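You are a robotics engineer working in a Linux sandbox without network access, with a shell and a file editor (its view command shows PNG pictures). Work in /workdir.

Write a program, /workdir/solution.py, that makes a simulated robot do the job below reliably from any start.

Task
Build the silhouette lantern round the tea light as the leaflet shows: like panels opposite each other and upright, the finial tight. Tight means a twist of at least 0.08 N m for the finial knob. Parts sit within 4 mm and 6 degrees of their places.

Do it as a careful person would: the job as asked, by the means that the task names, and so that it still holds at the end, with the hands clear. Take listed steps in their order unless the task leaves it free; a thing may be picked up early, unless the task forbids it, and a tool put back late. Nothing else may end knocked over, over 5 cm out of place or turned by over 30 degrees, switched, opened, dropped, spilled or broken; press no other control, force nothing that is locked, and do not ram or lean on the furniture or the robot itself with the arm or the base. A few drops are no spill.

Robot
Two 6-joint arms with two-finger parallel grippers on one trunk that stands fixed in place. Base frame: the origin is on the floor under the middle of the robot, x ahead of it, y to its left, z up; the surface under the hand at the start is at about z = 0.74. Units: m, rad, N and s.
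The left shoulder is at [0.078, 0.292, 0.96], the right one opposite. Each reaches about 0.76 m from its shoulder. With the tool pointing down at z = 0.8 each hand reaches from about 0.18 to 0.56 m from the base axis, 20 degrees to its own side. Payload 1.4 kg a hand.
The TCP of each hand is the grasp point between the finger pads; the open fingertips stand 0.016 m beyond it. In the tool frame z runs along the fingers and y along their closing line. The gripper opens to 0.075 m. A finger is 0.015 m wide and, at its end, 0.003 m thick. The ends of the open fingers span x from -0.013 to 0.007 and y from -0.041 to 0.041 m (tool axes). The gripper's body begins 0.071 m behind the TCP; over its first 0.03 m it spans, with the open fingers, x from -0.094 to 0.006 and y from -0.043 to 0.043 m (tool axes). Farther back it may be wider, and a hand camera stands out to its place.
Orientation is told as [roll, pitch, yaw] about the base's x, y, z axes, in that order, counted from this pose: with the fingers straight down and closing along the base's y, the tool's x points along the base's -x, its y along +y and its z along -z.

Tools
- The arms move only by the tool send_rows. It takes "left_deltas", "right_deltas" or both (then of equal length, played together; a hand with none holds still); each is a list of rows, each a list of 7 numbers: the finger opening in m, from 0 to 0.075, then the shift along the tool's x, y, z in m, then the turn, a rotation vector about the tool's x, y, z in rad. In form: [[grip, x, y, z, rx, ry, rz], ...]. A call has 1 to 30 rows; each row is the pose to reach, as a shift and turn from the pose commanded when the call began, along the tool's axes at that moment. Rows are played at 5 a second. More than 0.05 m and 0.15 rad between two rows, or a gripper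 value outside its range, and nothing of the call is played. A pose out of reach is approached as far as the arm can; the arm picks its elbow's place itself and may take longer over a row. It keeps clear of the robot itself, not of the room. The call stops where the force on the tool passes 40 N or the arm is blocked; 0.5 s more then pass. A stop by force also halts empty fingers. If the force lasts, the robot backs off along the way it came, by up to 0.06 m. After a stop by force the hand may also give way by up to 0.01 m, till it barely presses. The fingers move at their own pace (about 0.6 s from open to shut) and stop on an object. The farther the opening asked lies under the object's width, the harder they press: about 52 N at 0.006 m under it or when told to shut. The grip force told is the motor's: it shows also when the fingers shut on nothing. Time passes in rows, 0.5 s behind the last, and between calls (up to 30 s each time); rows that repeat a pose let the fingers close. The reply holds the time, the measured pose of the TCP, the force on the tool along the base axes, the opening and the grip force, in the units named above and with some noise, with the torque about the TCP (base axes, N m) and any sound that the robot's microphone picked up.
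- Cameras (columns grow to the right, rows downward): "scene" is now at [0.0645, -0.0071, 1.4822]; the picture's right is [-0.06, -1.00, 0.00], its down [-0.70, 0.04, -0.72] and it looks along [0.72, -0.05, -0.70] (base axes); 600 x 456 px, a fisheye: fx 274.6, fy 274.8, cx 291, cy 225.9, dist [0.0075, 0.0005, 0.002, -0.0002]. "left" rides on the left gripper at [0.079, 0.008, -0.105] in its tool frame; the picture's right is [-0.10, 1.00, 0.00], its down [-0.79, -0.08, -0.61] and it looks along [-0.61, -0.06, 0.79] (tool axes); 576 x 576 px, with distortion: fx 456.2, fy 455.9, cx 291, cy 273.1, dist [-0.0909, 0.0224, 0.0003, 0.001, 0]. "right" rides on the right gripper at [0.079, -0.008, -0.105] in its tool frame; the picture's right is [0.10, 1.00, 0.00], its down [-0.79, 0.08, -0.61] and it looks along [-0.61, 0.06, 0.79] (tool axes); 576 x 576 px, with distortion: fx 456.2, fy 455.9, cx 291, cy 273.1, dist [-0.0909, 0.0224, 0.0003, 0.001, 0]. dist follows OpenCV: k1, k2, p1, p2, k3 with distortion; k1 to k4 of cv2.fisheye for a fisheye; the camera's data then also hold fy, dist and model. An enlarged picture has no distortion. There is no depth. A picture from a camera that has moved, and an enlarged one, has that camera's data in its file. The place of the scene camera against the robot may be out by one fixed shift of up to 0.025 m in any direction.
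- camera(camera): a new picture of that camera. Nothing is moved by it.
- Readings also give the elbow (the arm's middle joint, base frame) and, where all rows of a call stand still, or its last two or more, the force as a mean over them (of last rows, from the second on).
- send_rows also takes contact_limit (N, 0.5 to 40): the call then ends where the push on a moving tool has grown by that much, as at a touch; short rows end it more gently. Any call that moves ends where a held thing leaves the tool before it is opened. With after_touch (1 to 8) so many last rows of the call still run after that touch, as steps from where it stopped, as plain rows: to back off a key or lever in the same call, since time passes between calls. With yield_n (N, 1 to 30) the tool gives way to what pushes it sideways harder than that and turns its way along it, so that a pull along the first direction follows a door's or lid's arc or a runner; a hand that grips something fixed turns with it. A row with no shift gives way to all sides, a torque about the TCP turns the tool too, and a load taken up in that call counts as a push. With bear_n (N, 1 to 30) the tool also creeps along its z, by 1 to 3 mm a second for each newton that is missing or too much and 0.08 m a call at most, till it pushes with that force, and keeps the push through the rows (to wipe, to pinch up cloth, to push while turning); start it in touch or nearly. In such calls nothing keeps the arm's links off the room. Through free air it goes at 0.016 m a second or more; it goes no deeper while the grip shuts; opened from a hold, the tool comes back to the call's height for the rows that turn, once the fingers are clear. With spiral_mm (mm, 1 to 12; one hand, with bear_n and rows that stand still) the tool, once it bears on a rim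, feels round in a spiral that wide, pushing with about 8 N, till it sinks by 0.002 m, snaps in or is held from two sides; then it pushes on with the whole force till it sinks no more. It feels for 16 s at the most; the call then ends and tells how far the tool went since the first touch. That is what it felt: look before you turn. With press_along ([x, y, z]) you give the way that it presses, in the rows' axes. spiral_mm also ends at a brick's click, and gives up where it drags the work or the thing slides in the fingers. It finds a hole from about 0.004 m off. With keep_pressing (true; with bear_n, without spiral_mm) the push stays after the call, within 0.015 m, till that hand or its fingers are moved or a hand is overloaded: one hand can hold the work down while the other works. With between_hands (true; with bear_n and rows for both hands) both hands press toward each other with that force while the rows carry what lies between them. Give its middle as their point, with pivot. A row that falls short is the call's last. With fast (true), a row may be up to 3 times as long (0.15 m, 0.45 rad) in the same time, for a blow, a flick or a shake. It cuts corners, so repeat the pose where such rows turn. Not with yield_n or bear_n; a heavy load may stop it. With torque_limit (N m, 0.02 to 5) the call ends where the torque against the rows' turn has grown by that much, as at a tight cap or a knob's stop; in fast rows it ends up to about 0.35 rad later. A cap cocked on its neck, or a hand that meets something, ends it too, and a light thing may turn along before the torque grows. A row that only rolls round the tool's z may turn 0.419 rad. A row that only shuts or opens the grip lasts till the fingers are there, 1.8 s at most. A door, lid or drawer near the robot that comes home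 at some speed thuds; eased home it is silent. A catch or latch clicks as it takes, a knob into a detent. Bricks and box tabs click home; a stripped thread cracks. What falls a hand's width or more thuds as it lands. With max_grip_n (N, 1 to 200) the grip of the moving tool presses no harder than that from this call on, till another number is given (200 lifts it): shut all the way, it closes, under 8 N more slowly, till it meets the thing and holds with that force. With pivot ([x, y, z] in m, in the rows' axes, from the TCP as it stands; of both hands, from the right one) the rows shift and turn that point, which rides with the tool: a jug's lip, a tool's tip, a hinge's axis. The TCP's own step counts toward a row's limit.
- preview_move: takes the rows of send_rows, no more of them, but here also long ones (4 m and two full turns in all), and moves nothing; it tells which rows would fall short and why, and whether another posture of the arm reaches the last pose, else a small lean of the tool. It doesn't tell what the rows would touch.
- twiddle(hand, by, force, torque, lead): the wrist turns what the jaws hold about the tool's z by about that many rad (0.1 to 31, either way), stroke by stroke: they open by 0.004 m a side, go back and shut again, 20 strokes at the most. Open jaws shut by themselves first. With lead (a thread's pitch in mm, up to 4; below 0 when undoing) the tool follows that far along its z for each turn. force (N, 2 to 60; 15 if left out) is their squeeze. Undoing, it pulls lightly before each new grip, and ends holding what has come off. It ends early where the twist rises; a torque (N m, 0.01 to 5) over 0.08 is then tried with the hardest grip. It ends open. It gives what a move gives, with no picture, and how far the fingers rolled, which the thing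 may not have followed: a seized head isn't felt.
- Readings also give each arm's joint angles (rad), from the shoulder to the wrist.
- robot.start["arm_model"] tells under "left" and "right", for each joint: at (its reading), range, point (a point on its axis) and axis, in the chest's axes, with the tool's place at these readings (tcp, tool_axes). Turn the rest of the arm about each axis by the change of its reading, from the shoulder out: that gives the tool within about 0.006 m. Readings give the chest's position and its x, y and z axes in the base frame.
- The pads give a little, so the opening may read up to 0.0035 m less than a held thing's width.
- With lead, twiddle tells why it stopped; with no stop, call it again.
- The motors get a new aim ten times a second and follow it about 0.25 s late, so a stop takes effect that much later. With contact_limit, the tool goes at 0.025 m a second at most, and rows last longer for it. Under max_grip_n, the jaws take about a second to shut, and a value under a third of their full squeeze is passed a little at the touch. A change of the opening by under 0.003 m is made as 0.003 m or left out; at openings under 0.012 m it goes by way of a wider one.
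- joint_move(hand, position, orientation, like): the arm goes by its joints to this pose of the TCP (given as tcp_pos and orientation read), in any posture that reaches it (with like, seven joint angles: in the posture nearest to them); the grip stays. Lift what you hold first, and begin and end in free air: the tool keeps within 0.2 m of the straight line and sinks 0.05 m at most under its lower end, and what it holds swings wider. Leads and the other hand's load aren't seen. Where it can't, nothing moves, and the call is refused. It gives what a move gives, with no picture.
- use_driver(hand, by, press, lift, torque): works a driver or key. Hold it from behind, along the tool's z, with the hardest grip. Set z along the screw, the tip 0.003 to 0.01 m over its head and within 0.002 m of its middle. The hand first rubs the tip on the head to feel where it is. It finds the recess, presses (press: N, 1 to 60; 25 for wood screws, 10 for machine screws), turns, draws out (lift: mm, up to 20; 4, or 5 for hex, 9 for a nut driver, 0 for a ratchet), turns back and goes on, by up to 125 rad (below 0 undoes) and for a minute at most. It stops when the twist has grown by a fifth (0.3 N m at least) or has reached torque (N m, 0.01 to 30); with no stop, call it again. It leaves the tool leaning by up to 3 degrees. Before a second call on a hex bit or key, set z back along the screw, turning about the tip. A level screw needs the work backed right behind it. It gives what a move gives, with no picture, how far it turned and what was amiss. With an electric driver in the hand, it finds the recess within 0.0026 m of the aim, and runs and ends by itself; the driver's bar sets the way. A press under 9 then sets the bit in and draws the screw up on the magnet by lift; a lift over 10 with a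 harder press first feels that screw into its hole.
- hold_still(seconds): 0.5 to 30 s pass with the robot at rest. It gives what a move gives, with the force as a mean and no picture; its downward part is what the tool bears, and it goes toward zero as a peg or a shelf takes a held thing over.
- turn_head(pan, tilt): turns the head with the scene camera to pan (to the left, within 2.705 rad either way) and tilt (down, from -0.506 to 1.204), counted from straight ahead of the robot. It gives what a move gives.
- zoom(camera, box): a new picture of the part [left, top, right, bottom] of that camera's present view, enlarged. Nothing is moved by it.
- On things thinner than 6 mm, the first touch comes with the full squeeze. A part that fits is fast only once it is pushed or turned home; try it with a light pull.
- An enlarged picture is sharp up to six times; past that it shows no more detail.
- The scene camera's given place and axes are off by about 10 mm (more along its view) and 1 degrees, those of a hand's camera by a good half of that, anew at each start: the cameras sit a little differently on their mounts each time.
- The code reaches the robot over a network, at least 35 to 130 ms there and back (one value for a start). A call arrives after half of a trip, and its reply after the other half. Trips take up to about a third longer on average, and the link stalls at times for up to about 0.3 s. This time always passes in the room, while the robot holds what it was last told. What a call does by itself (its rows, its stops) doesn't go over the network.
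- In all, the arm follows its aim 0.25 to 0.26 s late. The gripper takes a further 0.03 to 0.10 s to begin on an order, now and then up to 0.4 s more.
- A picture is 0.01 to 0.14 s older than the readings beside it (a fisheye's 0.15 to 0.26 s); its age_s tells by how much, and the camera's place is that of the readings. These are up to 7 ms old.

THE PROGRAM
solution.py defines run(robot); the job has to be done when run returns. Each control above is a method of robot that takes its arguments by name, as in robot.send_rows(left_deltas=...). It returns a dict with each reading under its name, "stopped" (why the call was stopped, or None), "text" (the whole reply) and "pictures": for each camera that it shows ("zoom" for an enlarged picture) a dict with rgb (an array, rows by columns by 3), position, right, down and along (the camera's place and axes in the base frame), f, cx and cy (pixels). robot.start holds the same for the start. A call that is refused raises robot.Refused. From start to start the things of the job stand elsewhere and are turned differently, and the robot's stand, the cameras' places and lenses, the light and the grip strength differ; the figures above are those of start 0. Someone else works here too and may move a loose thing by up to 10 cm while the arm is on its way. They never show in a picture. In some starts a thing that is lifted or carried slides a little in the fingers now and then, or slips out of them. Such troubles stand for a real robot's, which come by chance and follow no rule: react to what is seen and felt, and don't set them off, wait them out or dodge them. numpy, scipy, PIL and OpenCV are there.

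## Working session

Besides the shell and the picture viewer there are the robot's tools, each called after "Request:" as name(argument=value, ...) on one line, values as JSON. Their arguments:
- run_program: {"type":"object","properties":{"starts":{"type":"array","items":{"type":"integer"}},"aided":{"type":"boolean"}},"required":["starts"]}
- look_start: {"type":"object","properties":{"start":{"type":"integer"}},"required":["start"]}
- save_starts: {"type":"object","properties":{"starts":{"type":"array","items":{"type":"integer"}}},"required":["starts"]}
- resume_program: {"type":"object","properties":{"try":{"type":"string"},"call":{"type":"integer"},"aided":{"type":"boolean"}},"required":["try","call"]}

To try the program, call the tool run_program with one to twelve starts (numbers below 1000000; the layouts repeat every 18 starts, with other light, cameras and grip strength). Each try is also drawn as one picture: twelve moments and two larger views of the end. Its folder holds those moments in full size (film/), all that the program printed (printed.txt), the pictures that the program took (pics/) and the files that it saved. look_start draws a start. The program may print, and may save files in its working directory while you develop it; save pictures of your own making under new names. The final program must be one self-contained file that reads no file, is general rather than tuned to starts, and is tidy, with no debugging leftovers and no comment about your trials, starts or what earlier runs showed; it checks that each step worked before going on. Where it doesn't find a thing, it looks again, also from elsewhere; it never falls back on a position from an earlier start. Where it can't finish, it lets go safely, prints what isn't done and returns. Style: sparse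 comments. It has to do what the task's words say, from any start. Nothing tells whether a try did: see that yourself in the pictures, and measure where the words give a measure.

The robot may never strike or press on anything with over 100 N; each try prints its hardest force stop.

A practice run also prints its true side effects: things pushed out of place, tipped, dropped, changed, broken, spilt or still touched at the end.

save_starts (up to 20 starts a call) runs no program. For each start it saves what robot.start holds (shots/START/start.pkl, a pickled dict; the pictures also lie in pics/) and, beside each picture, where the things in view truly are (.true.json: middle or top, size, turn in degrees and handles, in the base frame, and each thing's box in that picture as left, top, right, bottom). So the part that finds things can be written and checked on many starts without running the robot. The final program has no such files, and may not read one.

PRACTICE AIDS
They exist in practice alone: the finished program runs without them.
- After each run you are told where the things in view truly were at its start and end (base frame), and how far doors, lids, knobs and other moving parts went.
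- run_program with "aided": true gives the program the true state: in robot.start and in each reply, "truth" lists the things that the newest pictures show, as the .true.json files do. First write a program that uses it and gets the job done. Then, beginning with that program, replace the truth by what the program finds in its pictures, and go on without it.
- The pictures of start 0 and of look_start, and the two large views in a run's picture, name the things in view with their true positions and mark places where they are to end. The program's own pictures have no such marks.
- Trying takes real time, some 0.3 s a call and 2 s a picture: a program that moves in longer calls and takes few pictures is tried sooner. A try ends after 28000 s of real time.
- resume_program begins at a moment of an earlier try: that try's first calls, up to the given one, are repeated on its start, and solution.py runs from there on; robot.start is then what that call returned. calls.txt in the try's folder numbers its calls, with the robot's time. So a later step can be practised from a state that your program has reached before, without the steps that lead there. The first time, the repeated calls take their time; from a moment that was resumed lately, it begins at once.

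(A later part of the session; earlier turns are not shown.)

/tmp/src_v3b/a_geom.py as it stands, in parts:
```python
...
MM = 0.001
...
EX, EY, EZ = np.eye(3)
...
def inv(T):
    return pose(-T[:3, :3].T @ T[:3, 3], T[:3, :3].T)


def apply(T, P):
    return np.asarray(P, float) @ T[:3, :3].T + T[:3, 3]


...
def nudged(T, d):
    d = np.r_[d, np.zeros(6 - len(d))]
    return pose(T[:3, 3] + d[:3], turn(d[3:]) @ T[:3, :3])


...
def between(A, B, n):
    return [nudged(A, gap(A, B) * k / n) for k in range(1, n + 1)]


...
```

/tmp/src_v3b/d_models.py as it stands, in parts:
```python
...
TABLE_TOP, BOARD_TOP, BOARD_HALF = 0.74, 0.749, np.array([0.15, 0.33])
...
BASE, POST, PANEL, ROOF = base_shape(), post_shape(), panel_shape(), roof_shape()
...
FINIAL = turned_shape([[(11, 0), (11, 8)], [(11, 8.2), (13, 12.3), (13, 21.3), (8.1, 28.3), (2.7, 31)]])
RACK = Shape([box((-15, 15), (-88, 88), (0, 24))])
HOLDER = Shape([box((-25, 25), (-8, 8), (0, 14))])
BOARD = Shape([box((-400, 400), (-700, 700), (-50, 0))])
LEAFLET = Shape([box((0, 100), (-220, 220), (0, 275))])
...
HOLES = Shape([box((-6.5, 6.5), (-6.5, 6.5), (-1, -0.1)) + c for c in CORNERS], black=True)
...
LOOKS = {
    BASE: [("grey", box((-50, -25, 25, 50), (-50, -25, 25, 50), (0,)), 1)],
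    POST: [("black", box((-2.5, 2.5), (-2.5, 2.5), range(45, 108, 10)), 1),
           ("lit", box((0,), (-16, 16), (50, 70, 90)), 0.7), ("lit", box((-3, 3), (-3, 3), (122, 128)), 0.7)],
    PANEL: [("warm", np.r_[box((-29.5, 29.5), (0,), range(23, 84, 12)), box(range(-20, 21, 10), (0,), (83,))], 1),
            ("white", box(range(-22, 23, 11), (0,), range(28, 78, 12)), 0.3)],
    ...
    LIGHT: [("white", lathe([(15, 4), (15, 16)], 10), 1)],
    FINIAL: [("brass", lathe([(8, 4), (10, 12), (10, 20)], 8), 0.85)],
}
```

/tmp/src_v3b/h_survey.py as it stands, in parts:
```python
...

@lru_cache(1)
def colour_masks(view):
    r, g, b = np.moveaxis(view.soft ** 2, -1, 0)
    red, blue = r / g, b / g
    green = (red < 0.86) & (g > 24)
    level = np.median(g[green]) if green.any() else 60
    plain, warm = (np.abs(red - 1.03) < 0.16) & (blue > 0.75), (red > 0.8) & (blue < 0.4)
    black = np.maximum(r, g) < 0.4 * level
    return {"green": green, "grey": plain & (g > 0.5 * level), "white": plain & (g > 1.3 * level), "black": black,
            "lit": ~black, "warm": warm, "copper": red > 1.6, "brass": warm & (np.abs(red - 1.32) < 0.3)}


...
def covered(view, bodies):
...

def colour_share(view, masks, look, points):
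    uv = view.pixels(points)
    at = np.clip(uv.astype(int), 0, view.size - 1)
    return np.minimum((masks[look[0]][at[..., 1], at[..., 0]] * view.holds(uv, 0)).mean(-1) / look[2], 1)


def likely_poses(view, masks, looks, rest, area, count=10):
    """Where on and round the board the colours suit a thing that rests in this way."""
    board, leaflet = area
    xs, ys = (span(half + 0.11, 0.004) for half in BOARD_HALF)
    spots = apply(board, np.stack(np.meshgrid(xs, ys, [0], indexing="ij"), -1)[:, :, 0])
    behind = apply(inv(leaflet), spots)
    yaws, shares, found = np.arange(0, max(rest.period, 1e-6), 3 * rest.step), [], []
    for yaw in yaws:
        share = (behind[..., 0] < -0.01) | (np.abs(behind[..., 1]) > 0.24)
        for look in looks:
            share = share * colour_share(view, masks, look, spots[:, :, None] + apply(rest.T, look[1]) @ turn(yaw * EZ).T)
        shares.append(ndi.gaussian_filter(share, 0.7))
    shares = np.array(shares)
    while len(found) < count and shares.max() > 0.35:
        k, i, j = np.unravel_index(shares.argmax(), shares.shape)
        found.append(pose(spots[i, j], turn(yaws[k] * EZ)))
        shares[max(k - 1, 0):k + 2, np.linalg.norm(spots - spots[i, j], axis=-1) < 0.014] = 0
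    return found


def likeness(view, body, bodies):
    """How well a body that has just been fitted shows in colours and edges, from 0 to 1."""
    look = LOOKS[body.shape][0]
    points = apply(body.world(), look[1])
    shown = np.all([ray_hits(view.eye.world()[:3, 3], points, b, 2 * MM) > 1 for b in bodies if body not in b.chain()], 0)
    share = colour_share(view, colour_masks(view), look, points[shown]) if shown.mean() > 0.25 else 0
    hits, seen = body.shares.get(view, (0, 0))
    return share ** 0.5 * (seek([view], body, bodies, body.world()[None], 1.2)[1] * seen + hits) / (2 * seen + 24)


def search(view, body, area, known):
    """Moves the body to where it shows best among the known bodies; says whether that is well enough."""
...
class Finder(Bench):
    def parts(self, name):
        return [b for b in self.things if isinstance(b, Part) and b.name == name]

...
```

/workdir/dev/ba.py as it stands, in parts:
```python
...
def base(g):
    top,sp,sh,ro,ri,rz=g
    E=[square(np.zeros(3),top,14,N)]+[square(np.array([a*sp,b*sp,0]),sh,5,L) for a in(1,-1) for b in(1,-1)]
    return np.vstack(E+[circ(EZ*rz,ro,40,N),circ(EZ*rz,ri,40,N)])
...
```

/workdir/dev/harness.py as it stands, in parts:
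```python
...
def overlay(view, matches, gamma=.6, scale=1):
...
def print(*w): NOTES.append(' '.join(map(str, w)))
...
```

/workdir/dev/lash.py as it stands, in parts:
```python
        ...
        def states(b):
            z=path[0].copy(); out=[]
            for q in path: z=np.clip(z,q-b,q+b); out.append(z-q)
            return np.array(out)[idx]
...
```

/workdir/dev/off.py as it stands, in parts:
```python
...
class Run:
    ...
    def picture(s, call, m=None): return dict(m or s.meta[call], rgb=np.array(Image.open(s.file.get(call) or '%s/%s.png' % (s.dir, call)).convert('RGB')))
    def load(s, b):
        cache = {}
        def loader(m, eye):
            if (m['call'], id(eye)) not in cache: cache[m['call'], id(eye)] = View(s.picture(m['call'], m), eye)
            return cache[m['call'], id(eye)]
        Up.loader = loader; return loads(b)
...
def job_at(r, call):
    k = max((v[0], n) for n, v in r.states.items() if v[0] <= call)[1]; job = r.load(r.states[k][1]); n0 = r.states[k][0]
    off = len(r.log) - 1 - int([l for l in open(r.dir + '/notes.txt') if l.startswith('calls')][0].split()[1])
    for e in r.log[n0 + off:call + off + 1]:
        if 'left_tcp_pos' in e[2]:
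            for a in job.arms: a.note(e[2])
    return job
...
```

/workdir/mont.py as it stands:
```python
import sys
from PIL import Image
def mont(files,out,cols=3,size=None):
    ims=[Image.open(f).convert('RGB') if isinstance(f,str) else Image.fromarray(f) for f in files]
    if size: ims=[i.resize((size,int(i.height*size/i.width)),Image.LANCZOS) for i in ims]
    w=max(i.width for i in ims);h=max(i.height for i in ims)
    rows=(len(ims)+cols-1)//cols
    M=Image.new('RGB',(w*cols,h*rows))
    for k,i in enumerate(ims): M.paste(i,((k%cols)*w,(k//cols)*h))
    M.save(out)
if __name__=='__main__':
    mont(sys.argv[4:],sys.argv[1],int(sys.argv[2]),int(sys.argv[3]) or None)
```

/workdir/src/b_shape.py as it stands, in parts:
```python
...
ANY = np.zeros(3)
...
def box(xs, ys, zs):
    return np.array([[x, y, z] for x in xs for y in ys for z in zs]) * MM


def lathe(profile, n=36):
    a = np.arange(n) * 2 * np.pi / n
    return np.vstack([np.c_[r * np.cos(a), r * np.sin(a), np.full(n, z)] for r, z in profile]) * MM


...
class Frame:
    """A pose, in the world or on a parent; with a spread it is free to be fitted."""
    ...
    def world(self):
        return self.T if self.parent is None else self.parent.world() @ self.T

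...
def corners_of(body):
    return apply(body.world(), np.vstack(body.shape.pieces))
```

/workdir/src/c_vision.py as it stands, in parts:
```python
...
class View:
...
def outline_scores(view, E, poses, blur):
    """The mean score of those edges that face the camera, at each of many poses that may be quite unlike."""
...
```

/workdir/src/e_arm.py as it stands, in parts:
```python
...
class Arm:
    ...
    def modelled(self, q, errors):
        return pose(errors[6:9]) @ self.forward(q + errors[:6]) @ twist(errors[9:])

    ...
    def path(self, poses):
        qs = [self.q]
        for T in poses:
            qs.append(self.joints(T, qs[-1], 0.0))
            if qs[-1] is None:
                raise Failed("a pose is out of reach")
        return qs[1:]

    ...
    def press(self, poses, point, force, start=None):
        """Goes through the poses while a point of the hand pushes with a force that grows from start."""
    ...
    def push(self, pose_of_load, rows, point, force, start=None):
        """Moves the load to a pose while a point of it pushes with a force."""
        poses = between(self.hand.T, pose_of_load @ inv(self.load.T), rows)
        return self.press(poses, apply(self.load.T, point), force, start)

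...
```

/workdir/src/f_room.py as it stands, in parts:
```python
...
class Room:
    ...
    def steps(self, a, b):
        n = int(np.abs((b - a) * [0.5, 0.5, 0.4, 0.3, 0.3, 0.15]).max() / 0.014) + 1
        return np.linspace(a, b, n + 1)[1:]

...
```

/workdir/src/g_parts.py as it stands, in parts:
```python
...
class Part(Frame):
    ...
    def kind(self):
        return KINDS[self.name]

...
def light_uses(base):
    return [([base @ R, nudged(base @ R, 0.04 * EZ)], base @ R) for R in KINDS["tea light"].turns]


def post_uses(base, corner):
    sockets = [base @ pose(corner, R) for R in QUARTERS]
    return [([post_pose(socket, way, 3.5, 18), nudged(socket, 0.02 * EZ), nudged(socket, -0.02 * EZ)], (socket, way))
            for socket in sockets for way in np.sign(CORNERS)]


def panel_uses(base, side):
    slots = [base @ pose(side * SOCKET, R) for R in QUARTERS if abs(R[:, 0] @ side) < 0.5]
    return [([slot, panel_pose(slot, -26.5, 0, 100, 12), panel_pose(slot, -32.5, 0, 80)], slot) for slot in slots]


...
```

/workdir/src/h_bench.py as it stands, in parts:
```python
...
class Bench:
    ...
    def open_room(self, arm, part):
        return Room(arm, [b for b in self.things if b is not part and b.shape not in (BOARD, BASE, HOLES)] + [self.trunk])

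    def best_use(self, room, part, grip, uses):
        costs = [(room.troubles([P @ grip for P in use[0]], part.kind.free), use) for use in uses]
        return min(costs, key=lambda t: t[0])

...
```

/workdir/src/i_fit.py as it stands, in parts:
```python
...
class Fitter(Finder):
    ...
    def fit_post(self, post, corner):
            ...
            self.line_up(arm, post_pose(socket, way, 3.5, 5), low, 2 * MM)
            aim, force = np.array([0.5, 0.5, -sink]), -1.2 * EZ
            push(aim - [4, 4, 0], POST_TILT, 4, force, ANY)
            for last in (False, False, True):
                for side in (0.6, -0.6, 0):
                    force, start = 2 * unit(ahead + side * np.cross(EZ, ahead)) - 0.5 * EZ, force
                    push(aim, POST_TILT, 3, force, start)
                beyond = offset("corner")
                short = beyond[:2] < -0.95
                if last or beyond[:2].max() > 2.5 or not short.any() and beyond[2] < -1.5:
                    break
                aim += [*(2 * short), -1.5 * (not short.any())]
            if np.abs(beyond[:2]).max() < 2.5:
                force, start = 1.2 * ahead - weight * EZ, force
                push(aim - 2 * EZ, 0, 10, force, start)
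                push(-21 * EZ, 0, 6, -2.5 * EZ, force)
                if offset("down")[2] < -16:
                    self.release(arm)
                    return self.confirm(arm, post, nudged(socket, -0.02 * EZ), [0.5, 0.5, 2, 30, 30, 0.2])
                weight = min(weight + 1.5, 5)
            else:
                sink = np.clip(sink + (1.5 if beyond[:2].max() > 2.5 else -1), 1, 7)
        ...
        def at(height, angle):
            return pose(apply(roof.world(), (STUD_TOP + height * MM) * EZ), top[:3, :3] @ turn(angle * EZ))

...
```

View /tmp/a.png

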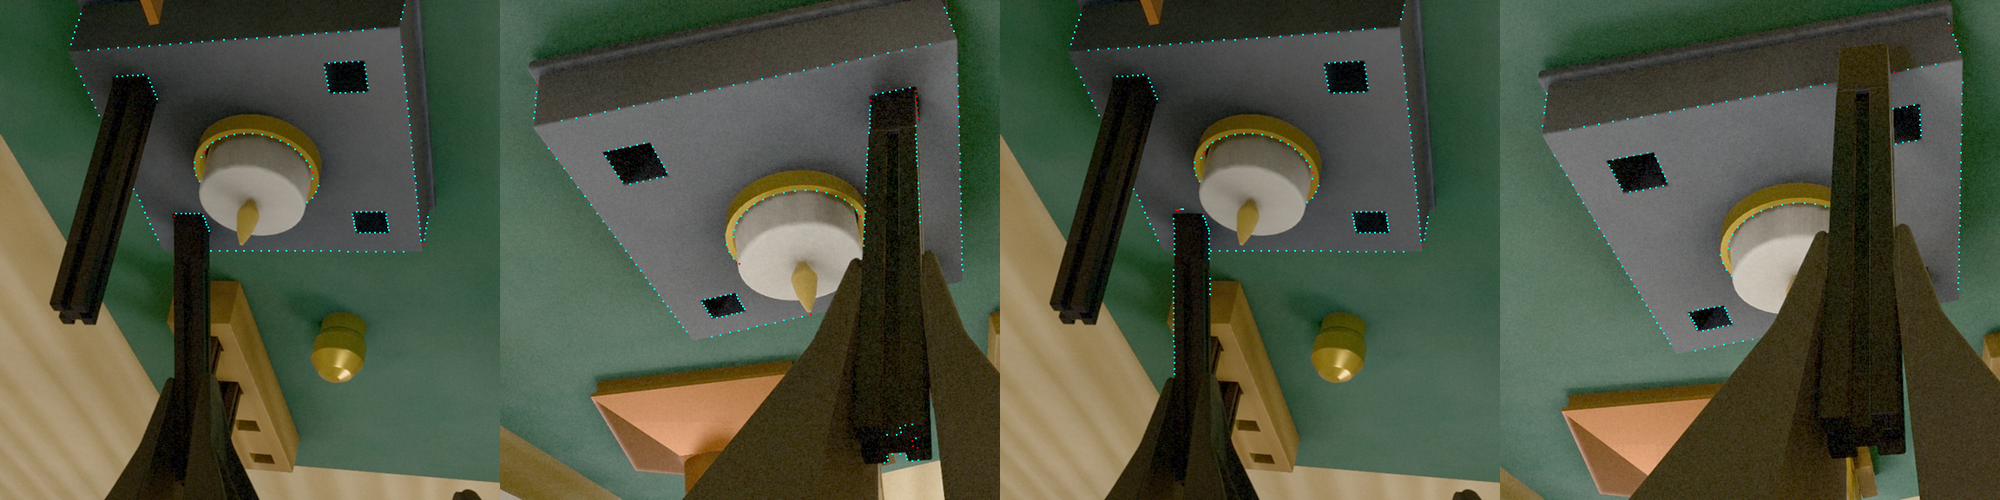

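```bash
cd /workdir && cat > /tmp/s1.py <<'E'
import glob,re,numpy as np
rows=[];firsts=[];pairs=[]
for d in sorted(glob.glob('runs/02[5679]_*')):
    L=open(d+'/notes.txt').read().split('\n'); seq=[]
    for l in L:
        m=re.search(r'f\d+ (corner|down|line up) \[([^\]]*)\]',l)
        if not m: continue
        v=np.array(m[2].split(),float)
        if m[1]=='line up': seq=[]
        elif m[1]=='corner':
            if seq: pairs.append((seq[-1],v))
            else: firsts.append(v)
            seq.append(v)
        elif seq: rows.append((d[5:],len(seq),seq[-1],v)); seq=[]
ok=np.array([r[3][2]<-16 for r in rows]); z=np.array([r[2][2] for r in rows]); sh=np.array([r[2][:2].min() for r in rows])
print(len(rows),ok.mean())
for a,b in ((-9,-5),(-5,-4),(-4,-3),(-3,-2),(-2,-1),(-1,3)):
    k=(z>=a)&(z<b); print(a,b,k.sum(),ok[k].sum(), 'short',(k&(sh<-.95)).sum(),ok[k&(sh<-.95)].sum())
for r in rows:
    if r[3][2]>=-16: print(r)
F=np.array(firsts); print('first',len(F),'out',(F[:,:2].max(1)>2.5).sum(),'z hist',np.histogram(F[:,2],[-9,-5,-4,-3,-2,-1,0,5])[0],'short',(F[:,:2].min(1)<-.95).sum())
print([tuple(f) for f in F if f[:2].max()>2.5])
for a,b in pairs:
    if a[2]>-3: print(a,b)
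E
python3 /tmp/s1.py | sed 's/np.float64//g; s/array//g' | cut -c1-400
```

```text
129 0.8992248062015504
-9 -5 12 12 short 2 2
-5 -4 24 24 short 1 1
-4 -3 37 28 short 2 0
-3 -2 30 28 short 0 0
-2 -1 22 20 short 3 1
-1 3 4 4 short 0 0
('025_start61', 3, ([-1.1, -0.2, -3.5]), ([1.6, 1.7, 0.4]))
('025_start61', 2, ([-0.9, -0.3, -3.6]), ([3.8, 4.2, 0.4]))
('025_start61', 1, ([-0.3, -0.1, -2.3]), ([3.2, 3.6, 0.6]))
('027_start76', 1, ([-0.9, -0.3, -3.3]), ([4.2, 4.7, 0.6]))
('029_start76', 1, ([ 0.1, -0.4, -3. ]), ([  0.8,   0.1, -12.6]))
('029_start76', 1, ([-0. , -0.4, -3.1]), ([5.2, 6. , 0.1]))
('029_start83', 2, ([ 0.1, -0.1, -3.3]), ([ 8.4,  8.5, -1.5]))
('029_start83', 1, ([-0.4, -0.4, -3.1]), ([4.5, 4.5, 0.5]))
('029_start83', 3, ([-1.4,  0.1, -1.3]), ([3.1, 3.1, 0.6]))
('029_start87', 3, ([-1.9,  1.4, -1.9]), ([ 7.6,  8. , -1.4]))
('029_start87', 3, ([-2.5,  0.4, -3.2]), ([ 8.4,  5.3, -0.3]))
('029_start87', 1, ([-0.9, -0.4, -3.6]), ([1.3, 1.7, 0.6]))
('029_start87', 1, ([-0.8, -0.5, -3.7]), ([3.7, 3.7, 0.5]))
first 153 out 7 z hist [23 21 34 30 21 18  6] short 31
[((12.3), (0.9), (0.2)), ((4.7), (5.3), (0.2)), ((3.2), (11.8), (-0.7)), ((2.7), (15.0), (0.0)), ((4.9), (12.9), (-0.4)), ((11.2), (8.1), (0.2)), ((12.7), (4.3), (0.3))]
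[ 0.   0.  -1.2] [ 0.4  0.4 -1.1]
[ 0.4  0.4 -1.1] [ 0.3  0.3 -1.3]
[ 0.83  0.78 -0.45] [ 0.68  0.61 -0.55]
[ 0.68  0.61 -0.55] [-0.7 -0.8 -5.2]
[-3.  -0.  -1.5] [-0.8 -0.5 -4.6]
[ 0.89  0.88 -0.49] [-0.   0.1 -1.3]
[-0.   0.1 -1.3] [-0.8 -0.7 -4.9]
[-0.1 -2.4 -1.3] [-0.2 -0.5 -2.3]
[ 0.73  0.74 -0.79] [ 0.53  0.57 -0.87]
[ 0.53  0.57 -0.87] [ 0.3  0.4 -1.2]
[ 1.3  1.3 -0. ] [ 0.94  0.94 -0.42]
[ 0.94  0.94 -0.42] [ 0.66  0.64 -0.65]
[ 1.   1.  -0.2] [-0.7 -0.7 -5. ]
[ 0.47  0.35 -0.97] [ 0.1 -0.1 -1.4]
[ 0.1 -0.1 -1.4] [-0.6 -0.8 -4.8]
[-2.  -0.1 -1.7] [-0.9 -0.5 -4.1]
[ 0.28  0.53 -0.94] [-0.1  0.2 -1.4]
[-0.1  0.2 -1.4] [-0.7 -0.5 -4.5]
[-0.4  0.4 -1.3] [-0.4  0.4 -1.3]
[-0.4  0.4 -1.3] [-0.5  0.3 -1.4]
[ 0.92  0.46 -0.86] [ 0.2 -0.1 -1.4]
[ 0.2 -0.1 -1.4] [-0.5 -0.9 -5.3]
[ 0.79  0.77 -0.56] [ 0.4  0.4 -1.2]
[ 0.4  0.4 -1.2] [ 0.1  0.1 -1.5]
[ 1.6  1.4 -0.1] [-0.2 -0.5 -4.2]
[-0.  -0.  -1.4] [-0.5 -0.5 -3.8]
[-0.3  0.2 -1.3] [-0.3  0.1 -1.6]
[ 0.77  0.14 -0.36] [ 0.7 -0.6 -4.6]
[ 0.1  0.7 -1.2] [ 0.1  0.7 -1.3]
[ 0.1  0.7 -1.3] [-0.   0.7 -1.4]
[ 0.78  0.6  -0.62] [ 0.65  0.45 -0.76]
[ 0.65  0.45 -0.76] [ 0.53  0.35 -0.91]
[ 0.69  0.5  -0.36] [ 0.1 -0.1 -3.3]
[-1.6 -0.2 -2.9] [-1.4  0.  -1.5]
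[-1.4  0.  -1.5] [-1.4  0.  -1.5]
[ 1.   1.  -0.5] [ 0.87  0.85 -0.63]
[ 0.87  0.85 -0.63] [ 0.59  0.55 -0.88]
[-1.  -0.4 -2.5] [-1.3 -0.7 -3.5]
[ 0.2  0.  -1.4] [ 0.1  0.  -1.5]
[-2.3  1.1 -2.3] [18.6  3.9 -1.9]
[-1.5  1.1 -2.2] [ 1.7  3.  -1.8]
[-1.  -0.1 -2.5] [-2.2  0.1 -2.4]
[-2.2  0.1 -2.4] [-2.7  0.  -3. ]
[ 0.76  0.74 -0.66] [-0.6 -0.4 -3.4]
[ 0.43  0.2  -0.96] [ 0.2 -0.1 -1.2]
[ 0.2 -0.1 -1.2] [ 0.1 -0.2 -1.3]
[ 0.1 -0.1 -1.4] [ 0.  -0.1 -1.4]
[ 0.  -0.1 -1.4] [-0.3 -0.4 -2.6]
[ 0.43  0.47 -0.8 ] [ 0.42  0.38 -0.67]
[ 0.42  0.38 -0.67] [ 0.13  0.19 -0.74]
```

```bash
cd /workdir && cat > /tmp/s2.py <<'E'
from dev.off import *
import re
for d in ['025_start61','027_start76','029_start76','029_start83','029_start87']:
    r=Run(d); L=open(r.dir+'/notes.txt').read().split('\n')
    for l in L:
        m=re.search(r'(\d+) f(\d+) down \[([^\]]*)\]',l)
        if not m: continue
        n=int(m[1]); v=np.array(m[3].split(),float)
        if v[2]<-16 and d!='029_start83': continue
        views,bodies,reach,k=r.load(r.fits[int(m[2])-1]); post=[b for b in bodies if b.shape is POST and b.parent is not None and b.parent.shape is not BASE][0]
        job=job_at(r,n); F=[f for f in r.follows if n-7<=f[0]<=n]
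        F=[f for f in F if f[2]][-3:]; arm=[a for a in job.arms if a.name==F[0][1]][0]
        tip=lambda q: apply(arm.modelled(q,arm.errors)@post.T,ANY)*1000
        print(d,n,v,'q',F[0][4].round(2))
        p0=tip(F[0][9])
        for f in F[1:2]:
            print('   dq',((f[3][-1]-f[4])*1000).round(),'err',((f[9]-f[3][-1])*1000).round(),'want',(tip(f[3][-1])-p0).round(1),'got',(tip(f[9])-p0).round(1),'lead',((f[8]-f[3][-1])*1000).round(),'drag',(f[7]*1000).round())
E
PYTHONPATH=/workdir python3 /tmp/s2.py | sed 's/  */ /g'
```

```text
025_start61 231 [1.6 1.7 0.4] q [ 0.78 0.55 1.65 0.48 1.24 -0.68]
 dq [ -1. 322. -616. 552. 11. 3.] err [ 1. -3. -10. 10. -0. 5.] want [-0.5 5.4 -3.4] got [-0.8 4.4 0.3] lead [ 1. 33. -15. 52. 23. 16.] drag [ 8. 26. 18. 15. 15. 14.]
025_start61 253 [3.8 4.2 0.4] q [ 0.79 0.56 1.64 0.48 1.25 -0.68]
 dq [ -7. 322. -613. 540. -7. -0.] err [ 2. -16. 16. 5. -3. 1.] want [-0.4 3.2 -3.3] got [-5. 4.9 -0.2] lead [-10. 32. -17. 52. -6. 2.] drag [ 8. 26. 20. 18. 14. 14.]
025_start61 270 [3.2 3.6 0.6] q [ 0.79 0.57 1.62 0.51 1.26 -0.67]
 dq [ -5. 333. -625. 538. -10. -4.] err [ 1. -7. -6. 24. -2. -3.] want [-0.5 0.7 -4.5] got [-4. 3.6 -0.2] lead [-10. 31. -15. 51. -7. -11.] drag [ 8. 27. 19. 18. 14. 13.]Traceback (most recent call last):
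  File "/tmp/s2.py", line 10, in <module>
    views,bodies,reach,k=r.load(r.fits[int(m[2])-1]); post=[b for b in bodies if b.shape is POST and b.parent is not None and b.parent.shape is not BASE][0]
                                                           ~~~~~~~~~~~~~~~~~~~~~~~~~~~~~~~~~~~~~~~~~~~~~~~~~~~~~~~~~~~~~~~~~~~~~~~~~~~~~~~~~~~~~~~~~~~~~~^^^
IndexError: list index out of range
```

```bash
cd /workdir && cat > /tmp/s2.py <<'E'
import re,glob,pickle,numpy as np
out=[]
for d in sorted(glob.glob('runs/02[579]_*')):
    fol=pickle.load(open(d+'/log.pkl','rb'))['follows']; L=open(d+'/notes.txt').read().split('\n')
    for l in L:
        m=re.search(r'(\d+) f(\d+) down \[([^\]]*)\]',l)
        if not m or 'light' in l: continue
        n=int(m[1]); v=np.array(m[3].split(),float)
        F=[f for f in fol if n-7<=f[0]<=n and f[2] and len(f[3])==10]
        if not F: continue
        f=F[-1]; out.append((v[2]<-16,d[5:],((f[3][-1]-f[4])*1000).round().astype(int),f[4][2].round(2)))
for o in out:
    if not o[0]: print(o)
D=np.array([o[2] for o in out]); ok=np.array([o[0] for o in out])
for a,b in ((-2000,-500),(-500,-300),(-300,-100),(-100,100),(100,300),(300,2000)):
    k=(D[:,2]>=a)&(D[:,2]<b); print(a,b,k.sum(),ok[k].sum())
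E
python3 /tmp/s2.py | sed 's/  */ /g; s/np.float64//; s/array//; s/np.False_, //'
```

```text
('025_start61', ([ -1, 322, -616, 552, 11, 3]), (1.65))
('025_start61', ([ -7, 322, -613, 540, -7, 0]), (1.63))
('025_start61', ([ -5, 333, -625, 538, -10, -4]), (1.61))
('027_start76', ([ -26, 336, -616, 526, -53, -9]), (1.55))
('029_start76', ([ -28, 321, -588, 506, -60, -10]), (1.56))
('029_start76', ([ -29, 323, -592, 509, -62, -11]), (1.56))
('029_start83', ([112, 30, -10, -13, 268, -18]), (1.04))
('029_start83', ([ 11, 337, -659, 574, 24, -1]), (1.54))
('029_start83', ([ -13, 330, -640, 570, -14, -5]), (1.55))
('029_start87', ([ -6, 332, -590, 516, 10, 5]), (1.6))
('029_start87', ([ -8, 333, -600, 528, 4, 5]), (1.6))
('029_start87', ([ -30, 353, -661, 549, -61, -13]), (1.48))
('029_start87', ([ -32, 349, -655, 544, -67, -16]), (1.48))
-2000 -500 37 25
-500 -300 0 0
-300 -100 7 7
-100 100 56 55
100 300 16 16
300 2000 0 0
```

```bash
cd /workdir && python3 - <<'E'
from dev.ed import *
sub('src/e_arm.py','''        poses = between(self.hand.T, pose_of_load @ inv(self.load.T), rows)
        return self.press(poses, apply(self.load.T, point), force, start)''','''        goal = pose_of_load @ inv(self.load.T)
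        swing = np.abs(self.path(between(self.hand.T, goal, rows))[-1] - self.q)[1:3].max()
        poses = between(self.hand.T, goal, max(rows, int(swing / 0.023)))
        return self.press(poses, apply(self.load.T, point), force, start)''')
sub('src/i_fit.py','''                short = beyond[:2] < -0.95
''','''                inside = beyond[2] < -3.3
                short, aim[2] = (beyond[:2] < -0.95) & ~inside, min(aim[2], beyond[2])
''')
sub('src/i_fit.py','''            if np.abs(beyond[:2]).max() < 2.5:
''','''            if beyond[:2].max() < 2.5 and (inside or beyond[:2].min() > -2.5):
''')
E
cat dev/plans.py
```

```text
from dev.off import *
def desc(a,G,poses):
    Q=[a.joints(P@G) for P in poses]
    return '%s%d@%d:%.2f'%(a.name[0],round(np.degrees(np.arcsin(np.clip(-G[2,0],-1,1)))),round((G@[0,0,.016,1])[2]*1000),min(q[2] for q in Q))
def one(pat):
    r=Run(pat); job=r.load(r.states['0'][1]); job.picks=[]; out=[]; t=time.time(); B=job.base.T
    for name,figure,method,place in job.steps:
        def order(part):
            x,y,_=part.world()[:3,3]-B[:3,3]; return part.parent is None,-y if name=='post' else -x
        part=min([p for p in job.parts(name) if not p.fitted and p.figure==figure],key=order)
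        uses={'tea light':lambda:light_uses(B),'post':lambda:post_uses(B,*place),'panel':lambda:panel_uses(B,*place),'roof':lambda:roof_uses(B),'finial':lambda:finial_uses(B@pose(.136*EZ))}[name]()
        try:
            a,R,G,(poses,pl)=job.plan(part,uses); out.append(desc(a,G,poses+[part.T@R]))
        except Failed: out.append('FAIL'); poses,pl=uses[0]
        part.T=nudged(pl[0],-.02*EZ) if name=='post' else pl; part.fitted=True
    a,G,m,e=job.plan_strokes(part,job.parts('roof')[0]); out.append('%s%d %.1f'%(a.name[0],round(np.degrees(np.arcsin(-G[2,0]))),e[0]-e[1]))
    return '%s %2d %3.0fs '%(pat,int(pat.split('start')[1])%18,time.time()-t)+' '.join(out)
if __name__=='__main__':
    import multiprocessing as mp
    pats={int(d.split('start')[1])%18:os.path.basename(d) for d in sorted(glob.glob('/workdir/runs/02[123]*'))}
    with mp.Pool(2) as P:
        for s in P.imap(one,[pats[k] for k in sorted(pats)]): print(s,flush=True)
```

```bash
cd /workdir && cat > /tmp/p2.py <<'E'
from dev.off import *
def one(pat):
    r=Run(pat); job=r.load(r.states['0'][1]); job.picks=[]; out=[]; B=job.base.T
    for name,figure,method,place in job.steps[:9]:
        def order(part):
            x,y,_=part.world()[:3,3]-B[:3,3]; return part.parent is None,-y if name=='post' else -x
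        part=min([p for p in job.parts(name) if not p.fitted and p.figure==figure],key=order)
        uses={'tea light':lambda:light_uses(B),'post':lambda:post_uses(B,*place),'panel':lambda:panel_uses(B,*place)}[name]()
        s=''
        for a in job.arms:
            room=job.open_room(a,part)
            c=min(f+job.best_use(room,part,G,uses)[0] for f,G in part.kind.holds if abs((G@[0,0,.016,1])[0])<.004 and (G@[0,0,.016,1])[2]<.068)
            s+='%s'%('-' if c==np.inf else min(int(c),9))
        out.append(s); poses,pl=uses[0]
        part.T=nudged(pl[0],-.02*EZ) if name=='post' else pl; part.fitted=True
    return '%2d %s '%(int(pat.split('start')[1])%18,B[:2,3].round(2))+' '.join(out)
if __name__=='__main__':
    import multiprocessing as mp
    pats={int(d.split('start')[1])%18:os.path.basename(d) for d in sorted(glob.glob('/workdir/runs/02[123]*'))}
    with mp.Pool(2) as P:
        for s in P.imap(one,[pats[k] for k in (0,1,2,3,4,7,8,10,11,13,16)]): print(s,flush=True)
E
PYTHONPATH=/workdir python3 /tmp/p2.py
```

```text
 0 [0.4  0.04] 00 00 00 00 00 00 00 00 00
 1 [0.42 0.03] 00 00 00 00 00 01 00 01 00
 2 [0.49 0.03] 00 00 01 00 00 23 00 02 10
 3 [0.37 0.09] 00 00 00 00 00 01 00 01 00
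 4 [ 0.38 -0.07] 00 00 00 00 00 00 00 00 10
 7 [ 0.42 -0.1 ] 00 20 10 10 00 -0 10 10 -0
 8 [ 0.37 -0.  ] 00 00 00 00 00 00 00 00 00
10 [ 0.47 -0.09] 00 20 10 10 00 -1 20 10 80
11 [ 0.43 -0.06] 00 10 00 00 00 20 00 00 20
13 [ 0.43 -0.01] 00 00 00 00 00 10 00 00 00
16 [ 0.46 -0.01] 00 10 00 00 00 44 00 01 20
```

```bash
cd /workdir && cat > src/h_tumble.py <<'E'


# ---------------------------------------------------------------- finding parts that have fallen

def open_mask(view, colour, known):
    """Where a colour shows; in doubt where a known body may hide it."""
    return np.where(covered(view, known), 0.3, colour_masks(view)[colour])


def tumble(views, shape, known, point, rng):
    """The pose, of any tilt, at which a shape shows best near a point: many guesses improve at random,
    and the worst give way to the best."""
    corners = np.vstack(shape.pieces)
    middle, size = (corners.min(0) + corners.max(0)) / 2, np.ptp(corners, axis=0).max()
    looks = [(open_mask(view, look[0], known), look) for view in views for look in FALLEN[shape]]
    looks = list(zip(np.repeat(views, len(FALLEN[shape])), looks))

    def rated(R, c, soft):
        poses = np.tile(np.eye(4), (len(c), 1, 1))
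        poses[:, :3, :3], poses[:, :3, 3] = R, c - R @ middle
        merit = np.prod([colour_share(view, mask, look, look[1] @ R.transpose(0, 2, 1) + poses[:, None, :3, 3])
                         for view, (mask, look) in looks], 0) ** (1 / len(views))
        merit *= np.exp(np.minimum((corners @ R[:, 2].T).min(0) + poses[:, 2, 3] - TABLE_TOP, 0) / 0.01)
        if soft:
            blurs = [soft * MM * view.f / np.linalg.norm(point - view.eye.world()[:3, 3]) for view in views]
            merit *= np.mean([outline_scores(view, shape.edges[::2], poses, round(blur + 0.2)) for view, blur in zip(views, blurs)], 0)
        return R, c, poses, merit

    origin = views[0].eye.world()[:3, 3]
    c = point + (origin - point) * (rng.uniform(0, 1, (20000, 1)) ** 2 * 0.14 - 0.015) / (origin - point)[2]
    R, c, poses, merit = rated(Rotation.random(len(c), rng).as_matrix(), c + rng.normal(size=c.shape) * size / 5, 0)
    for soft, count in ((0, 600), (2.5, 300), (2.5, 100), (1.3, 40), (0.7, 15)):
        keep = np.repeat(np.argsort(-merit)[:count], 600 // count)
        R, c, poses, merit = rated(R[keep], c[keep], soft)
        for _ in range(12):
            step = rng.normal(size=(len(R), 6)) * 10 ** rng.uniform(-1, 0, (len(R), 1)) * (rng.random((len(R), 6)) < 0.6)
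            new = rated(R @ Rotation.from_rotvec(0.3 * step[:, 3:]).as_matrix(), c + 0.008 * step[:, :3], soft)
            better = new[3] > merit
            for old, value in zip((R, c, poses, merit), new):
                old[better] = value[better]
    return poses[merit.argmax()], merit.max()
E
python3 - <<'E'
from dev.ed import *
sub('src/h_survey.py','''def colour_share(view, masks, look, points):''','''def colour_share(view, mask, look, points):''')
sub('src/h_survey.py','''(masks[look[0]][at[..., 1], at[..., 0]] * view''','''(mask[at[..., 1], at[..., 0]] * view''')
sub('src/h_survey.py','''colour_share(view, masks, look, spots[''','''colour_share(view, masks[look[0]], look, spots[''')
sub('src/h_survey.py','''colour_share(view, colour_masks(view), look, points''','''colour_share(view, colour_masks(view)[look[0]], look, points''')
sub('src/h_survey.py','''@lru_cache(1)
def colour_masks''','''@lru_cache(3)
def colour_masks''')
sub('src/h_survey.py','''    level = np.median(g[green]) if green.any() else 60''','''    level = np.median(g[green]) if green.mean() > 0.02 else 0.6 * np.median(g)''')
sub('src/h_survey.py','''"copper": red > 1.6,''','''"copper": red > 1.6, "rosy": red > 1.3,''')
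sub('src/d_models.py','''    FINIAL: [("brass", lathe([(8, 4), (10, 12), (10, 20)], 8), 0.85)],
}
''','''    FINIAL: [("brass", lathe([(8, 4), (10, 12), (10, 20)], 8), 0.85)],
}
FALLEN = {
    **LOOKS,
    POST: [("black", box((-2.5, 2.5), (-2.5, 2.5), np.linspace(2, 106, 13)), 1)],
    PANEL: [("white", box((-23, -12, 12, 23), (0,), np.linspace(10, 76, 8)), 0.5)],
    ROOF: [("rosy", np.r_[box((-44, 0, 44), (-44, 0, 44), (3,)), box((-25, 25), (-25, 25), (18,)), lathe([(11, 34), (11, 46)], 6)], 1)],
}
''')
E
cat > /tmp/t8.py <<'E'
from dev.off import *
NAMES={'corner post':'post','fir tree panel':'panel','butterfly panel':'panel','battery tea light':'tea light','finial knob':'finial','lantern roof':'roof'}
def cases(pat):
    r=Run(pat); D=pickle.load(open(r.dir+'/drops.pkl','rb')); return [(pat,k) for k,s in enumerate(D['shots']) if len(s[2])==2]
def setup(pat,k):
    r=Run(pat); D=pickle.load(open(r.dir+'/drops.pkl','rb')); job=r.load(r.states['end'][1]); t,point,eyes=D['shots'][k]
    views=[View(r.picture(c),Frame(E)) for c,E,H,m in eyes]
    return job,t,point,views,D
def one(a):
    job,t,point,views,D=setup(*a); name=NAMES[t['name']]; part=Part(name,np.eye(4)); t0=time.time()
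    known=[b for b in job.things if b.shape not in (BOARD,LEAFLET,BASE,HOLES,RACK,HOLDER)]; rng=np.random.default_rng(int(sys.argv[1]))
    o=views[0].eye.world()[:3,3]; p=point+rng.normal(size=3)*.006; p=o+(p-o)*(BOARD_TOP+.01-o[2])/(p[2]-o[2])
    part.T,merit=tumble(views,part.shape,known,p,rng)
    part.spread=np.array([2,2,2,50,50,50])*MM; m=rawfit(views,job.things+[part],0.002,[(v,part) for v in views])
    c=corners_of(part); mid=apply(part.T,(np.vstack(part.shape.pieces).min(0)+np.vstack(part.shape.pieces).max(0))/2)
    s='%s %d %-9s merit %.2f sup %.2f err %s tilt %3.0f/%3.0f low %.0f %.0fs'%(a[0][-3:],a[1],name,merit,part.support,((mid-point)*1000).round(),np.degrees(np.arccos(part.T[2,2])),t['tilt'],(c[:,2].min()-BOARD_TOP)*1000,time.time()-t0)
    return s,[overlay(v,m) for v in views],part.T
if __name__=='__main__':
    import multiprocessing as mp
    C=sum([cases('028_start%d'%k) for k in range(100,108)],[])
    with mp.Pool(2) as Q: out=Q.map(one,C,1)
    for i,o in enumerate(out): print(i,o[0])
    pickle.dump((C,out),open('/tmp/t8.pkl','wb'))
E
export OMP_NUM_THREADS=1; PYTHONPATH=/workdir python3 /tmp/t8.py 0
```

```text
Traceback (most recent call last):
  File "/tmp/t8.py", line 20, in <module>
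    C=sum([cases('028_start%d'%k) for k in range(100,108)],[])
           ~~~~~^^^^^^^^^^^^^^^^^
  File "/tmp/t8.py", line 4, in cases
    r=Run(pat); D=pickle.load(open(r.dir+'/drops.pkl','rb')); return [(pat,k) for k,s in enumerate(D['shots']) if len(s[2])==2]
                              ~~~~^^^^^^^^^^^^^^^^^^^^^^^^^
FileNotFoundError: [Errno 2] No such file or directory: '/workdir/runs/028_start100/drops.pkl'
```

```bash
cd /workdir && ls runs/028_start10*/ | grep -v pano | head -30; for d in runs/028_*; do tail -n 4 $d/notes.txt | cut -c1-200 | head -3; done; ls runs/028_start100/pics | tail -5
```

```text
runs/028_start100/:
calls.txt
film
film.png
log.pkl
notes.txt
pics
printed.txt
solution.py

runs/028_start101/:
calls.txt
drops.pkl
film
film.png
log.pkl
notes.txt
pics
printed.txt
solution.py

runs/028_start102/:
calls.txt
drops.pkl
film
film.png
log.pkl
notes.txt
pics
printed.txt
                       ~~~~~^^^^^^^^^^^^^^^^
KeyError: 'lantern base'

 177 f31 fir tree panel [  -9. -250.   17.] -90.0 7
 181 f31 lantern roof [ -97. -278.    1.] -86.0 0
 185 f31 finial knob [ 86. 255. -12.] 123.0 124
 166 f31 butterfly panel [  73. -187.    3.] -177.0 90
 170 f31 lantern roof [ -83. -162.    1.] -16.0 0
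 174 f31 finial knob [  8. 121. -11.] -51.0 0
                       ~~~~~^^^^^^^^^^^^^^^^
KeyError: 'lantern base'

 167 f31 butterfly panel [  -3. -150.   17.] -90.0 3
 171 f31 lantern roof [-124. -252.    1.] -89.0 0
 177 f31 finial knob [ 13. 198. -11.] -88.0 0
 197 f31 butterfly panel [ 33. -91.  -5.] -5.0 77
 201 f31 lantern roof [-54. -74.  17.] -4.0 15
 205 f31 finial knob [  1. 109. -11.] 90.0 0
                       ~~~~~^^^^^^^^^^^^^^^^
KeyError: 'lantern base'

 187 f31 butterfly panel [-26. -78.  -9.] -180.0 67
 191 f31 lantern roof [ 37. -79.  -2.] -132.0 132
 196 f31 finial knob [-105.   59.  -11.] 171.0 0
209_zoom.png
210_zoom.json
210_zoom.png
211_zoom.json
211_zoom.png
```

```bash
cd /workdir && sed -i 's/for k in range(100,108)\]/for k in (101,102,104,105,107)]/' /tmp/t8.py && export OMP_NUM_THREADS=1; PYTHONPATH=/workdir python3 /tmp/t8.py 0 | sed 's/  */ /g'
```

```text
0 101 0 tea light merit 0.52 sup 0.30 err [-3. 3. 3.] tilt 8/ 0 low 1 3s
1 101 1 post merit 0.34 sup 0.76 err [ 0. 3. -0.] tilt 179/ 0 low -0 3s
2 101 2 post merit 0.37 sup 0.78 err [ 1. 4. -1.] tilt 178/ 0 low -1 3s
3 101 3 panel merit 0.66 sup 0.96 err [2. 0. 1.] tilt 176/ 4 low 1 4s
4 101 4 panel merit 0.56 sup 0.83 err [0. 0. 2.] tilt 90/ 90 low 16 3s
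5 101 5 panel merit 0.51 sup 0.83 err [ 49. 1. -25.] tilt 89/ 7 low 16 3s
6 101 6 roof merit 0.58 sup 0.63 err [ 1. -1. 2.] tilt 1/ 0 low 1 7s
7 101 7 finial merit 0.48 sup 0.29 err [1. 3. 4.] tilt 137/124 low 4 3s
8 102 0 tea light merit 0.62 sup 0.70 err [-0. 2. 1.] tilt 0/ 0 low 1 3s
9 102 2 post merit 0.22 sup 0.60 err [ 1. 0. -2.] tilt 90/ 90 low -4 3s
10 102 3 panel merit 0.54 sup 0.41 err [33. 34. -1.] tilt 128/ 7 low 2 4s
11 102 4 panel merit 0.53 sup 0.65 err [-0. -1. 1.] tilt 90/ 90 low 1 5s
12 102 5 roof merit 0.61 sup 0.53 err [-1. -1. -0.] tilt 0/ 0 low -1 8s
13 102 6 finial merit 0.47 sup 0.35 err [ 0. 1. -2.] tilt 156/ 0 low -2 4s
14 104 0 tea light merit 0.62 sup 0.48 err [-2. 2. -0.] tilt 2/ 0 low -1 3s
15 104 1 post merit 0.59 sup 0.77 err [-2. 8. 1.] tilt 95/ 95 low -9 3s
16 104 2 post merit 0.40 sup 0.77 err [-1. 4. -1.] tilt 179/ 0 low -1 3s
17 104 3 panel merit 0.79 sup 0.97 err [1. 2. 1.] tilt 111/111 low 1 4s
18 104 4 panel merit 0.60 sup 0.77 err [-0. -0. 1.] tilt 3/ 3 low 1 4s
19 104 5 roof merit 0.49 sup 0.57 err [-2. -3. 1.] tilt 0/ 0 low -0 6s
20 104 6 finial merit 0.40 sup 0.27 err [ 2. 3. -4.] tilt 148/ 0 low -4 3s
21 105 0 tea light merit 0.62 sup 0.34 err [-2. 1. 5.] tilt 3/ 0 low 3 3s
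22 105 1 post merit 0.47 sup 0.78 err [-2. 4. -2.] tilt 84/ 97 low -11 3s
23 105 2 post merit 0.36 sup 0.60 err [-6. 4. 10.] tilt 173/ 0 low 9 3s
24 105 3 panel merit 0.62 sup 0.71 err [ 0. 2. -0.] tilt 77/104 low -10 4s
25 105 4 panel merit 0.70 sup 0.65 err [-0. -1. 0.] tilt 103/ 77 low 4 5s
26 105 5 roof merit 0.53 sup 0.37 err [-1. 1. 0.] tilt 15/ 15 low 1 8s
27 105 6 finial merit 0.46 sup 0.37 err [-1. -2. -4.] tilt 158/ 0 low -5 4s
28 107 0 tea light merit 0.62 sup 0.58 err [-2. 6. -1.] tilt 1/ 0 low -2 3s
29 107 1 post merit 0.38 sup 0.44 err [ 9. -0. -11.] tilt 89/ 90 low 14 3s
30 107 2 post merit 0.42 sup 0.87 err [ 1. 3. -3.] tilt 179/ 0 low -3 3s
31 107 3 panel merit 0.61 sup 0.65 err [-1. 0. 2.] tilt 90/ 90 low 1 3s
32 107 4 panel merit 0.75 sup 0.84 err [ 0. 0. -1.] tilt 113/ 67 low -2 3s
33 107 5 roof merit 0.47 sup 0.65 err [-0. -0. -1.] tilt 131/132 low -2 6s
34 107 6 finial merit 0.53 sup 0.36 err [ -5. -19. -13.] tilt 134/ 0 low -12 3s
```

```bash
cd /workdir && cat > /tmp/v8.py <<'E'
import pickle,sys
from mont import mont
C,out=pickle.load(open('/tmp/t8.pkl','rb')); mont(sum([out[int(i)][1] for i in sys.argv[1:]],[]),'/tmp/a.png',6,330)
E
PYTHONPATH=/workdir python3 /tmp/v8.py 7 13 34 29 9 10 26 0 15
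```

```text
(no output)
```

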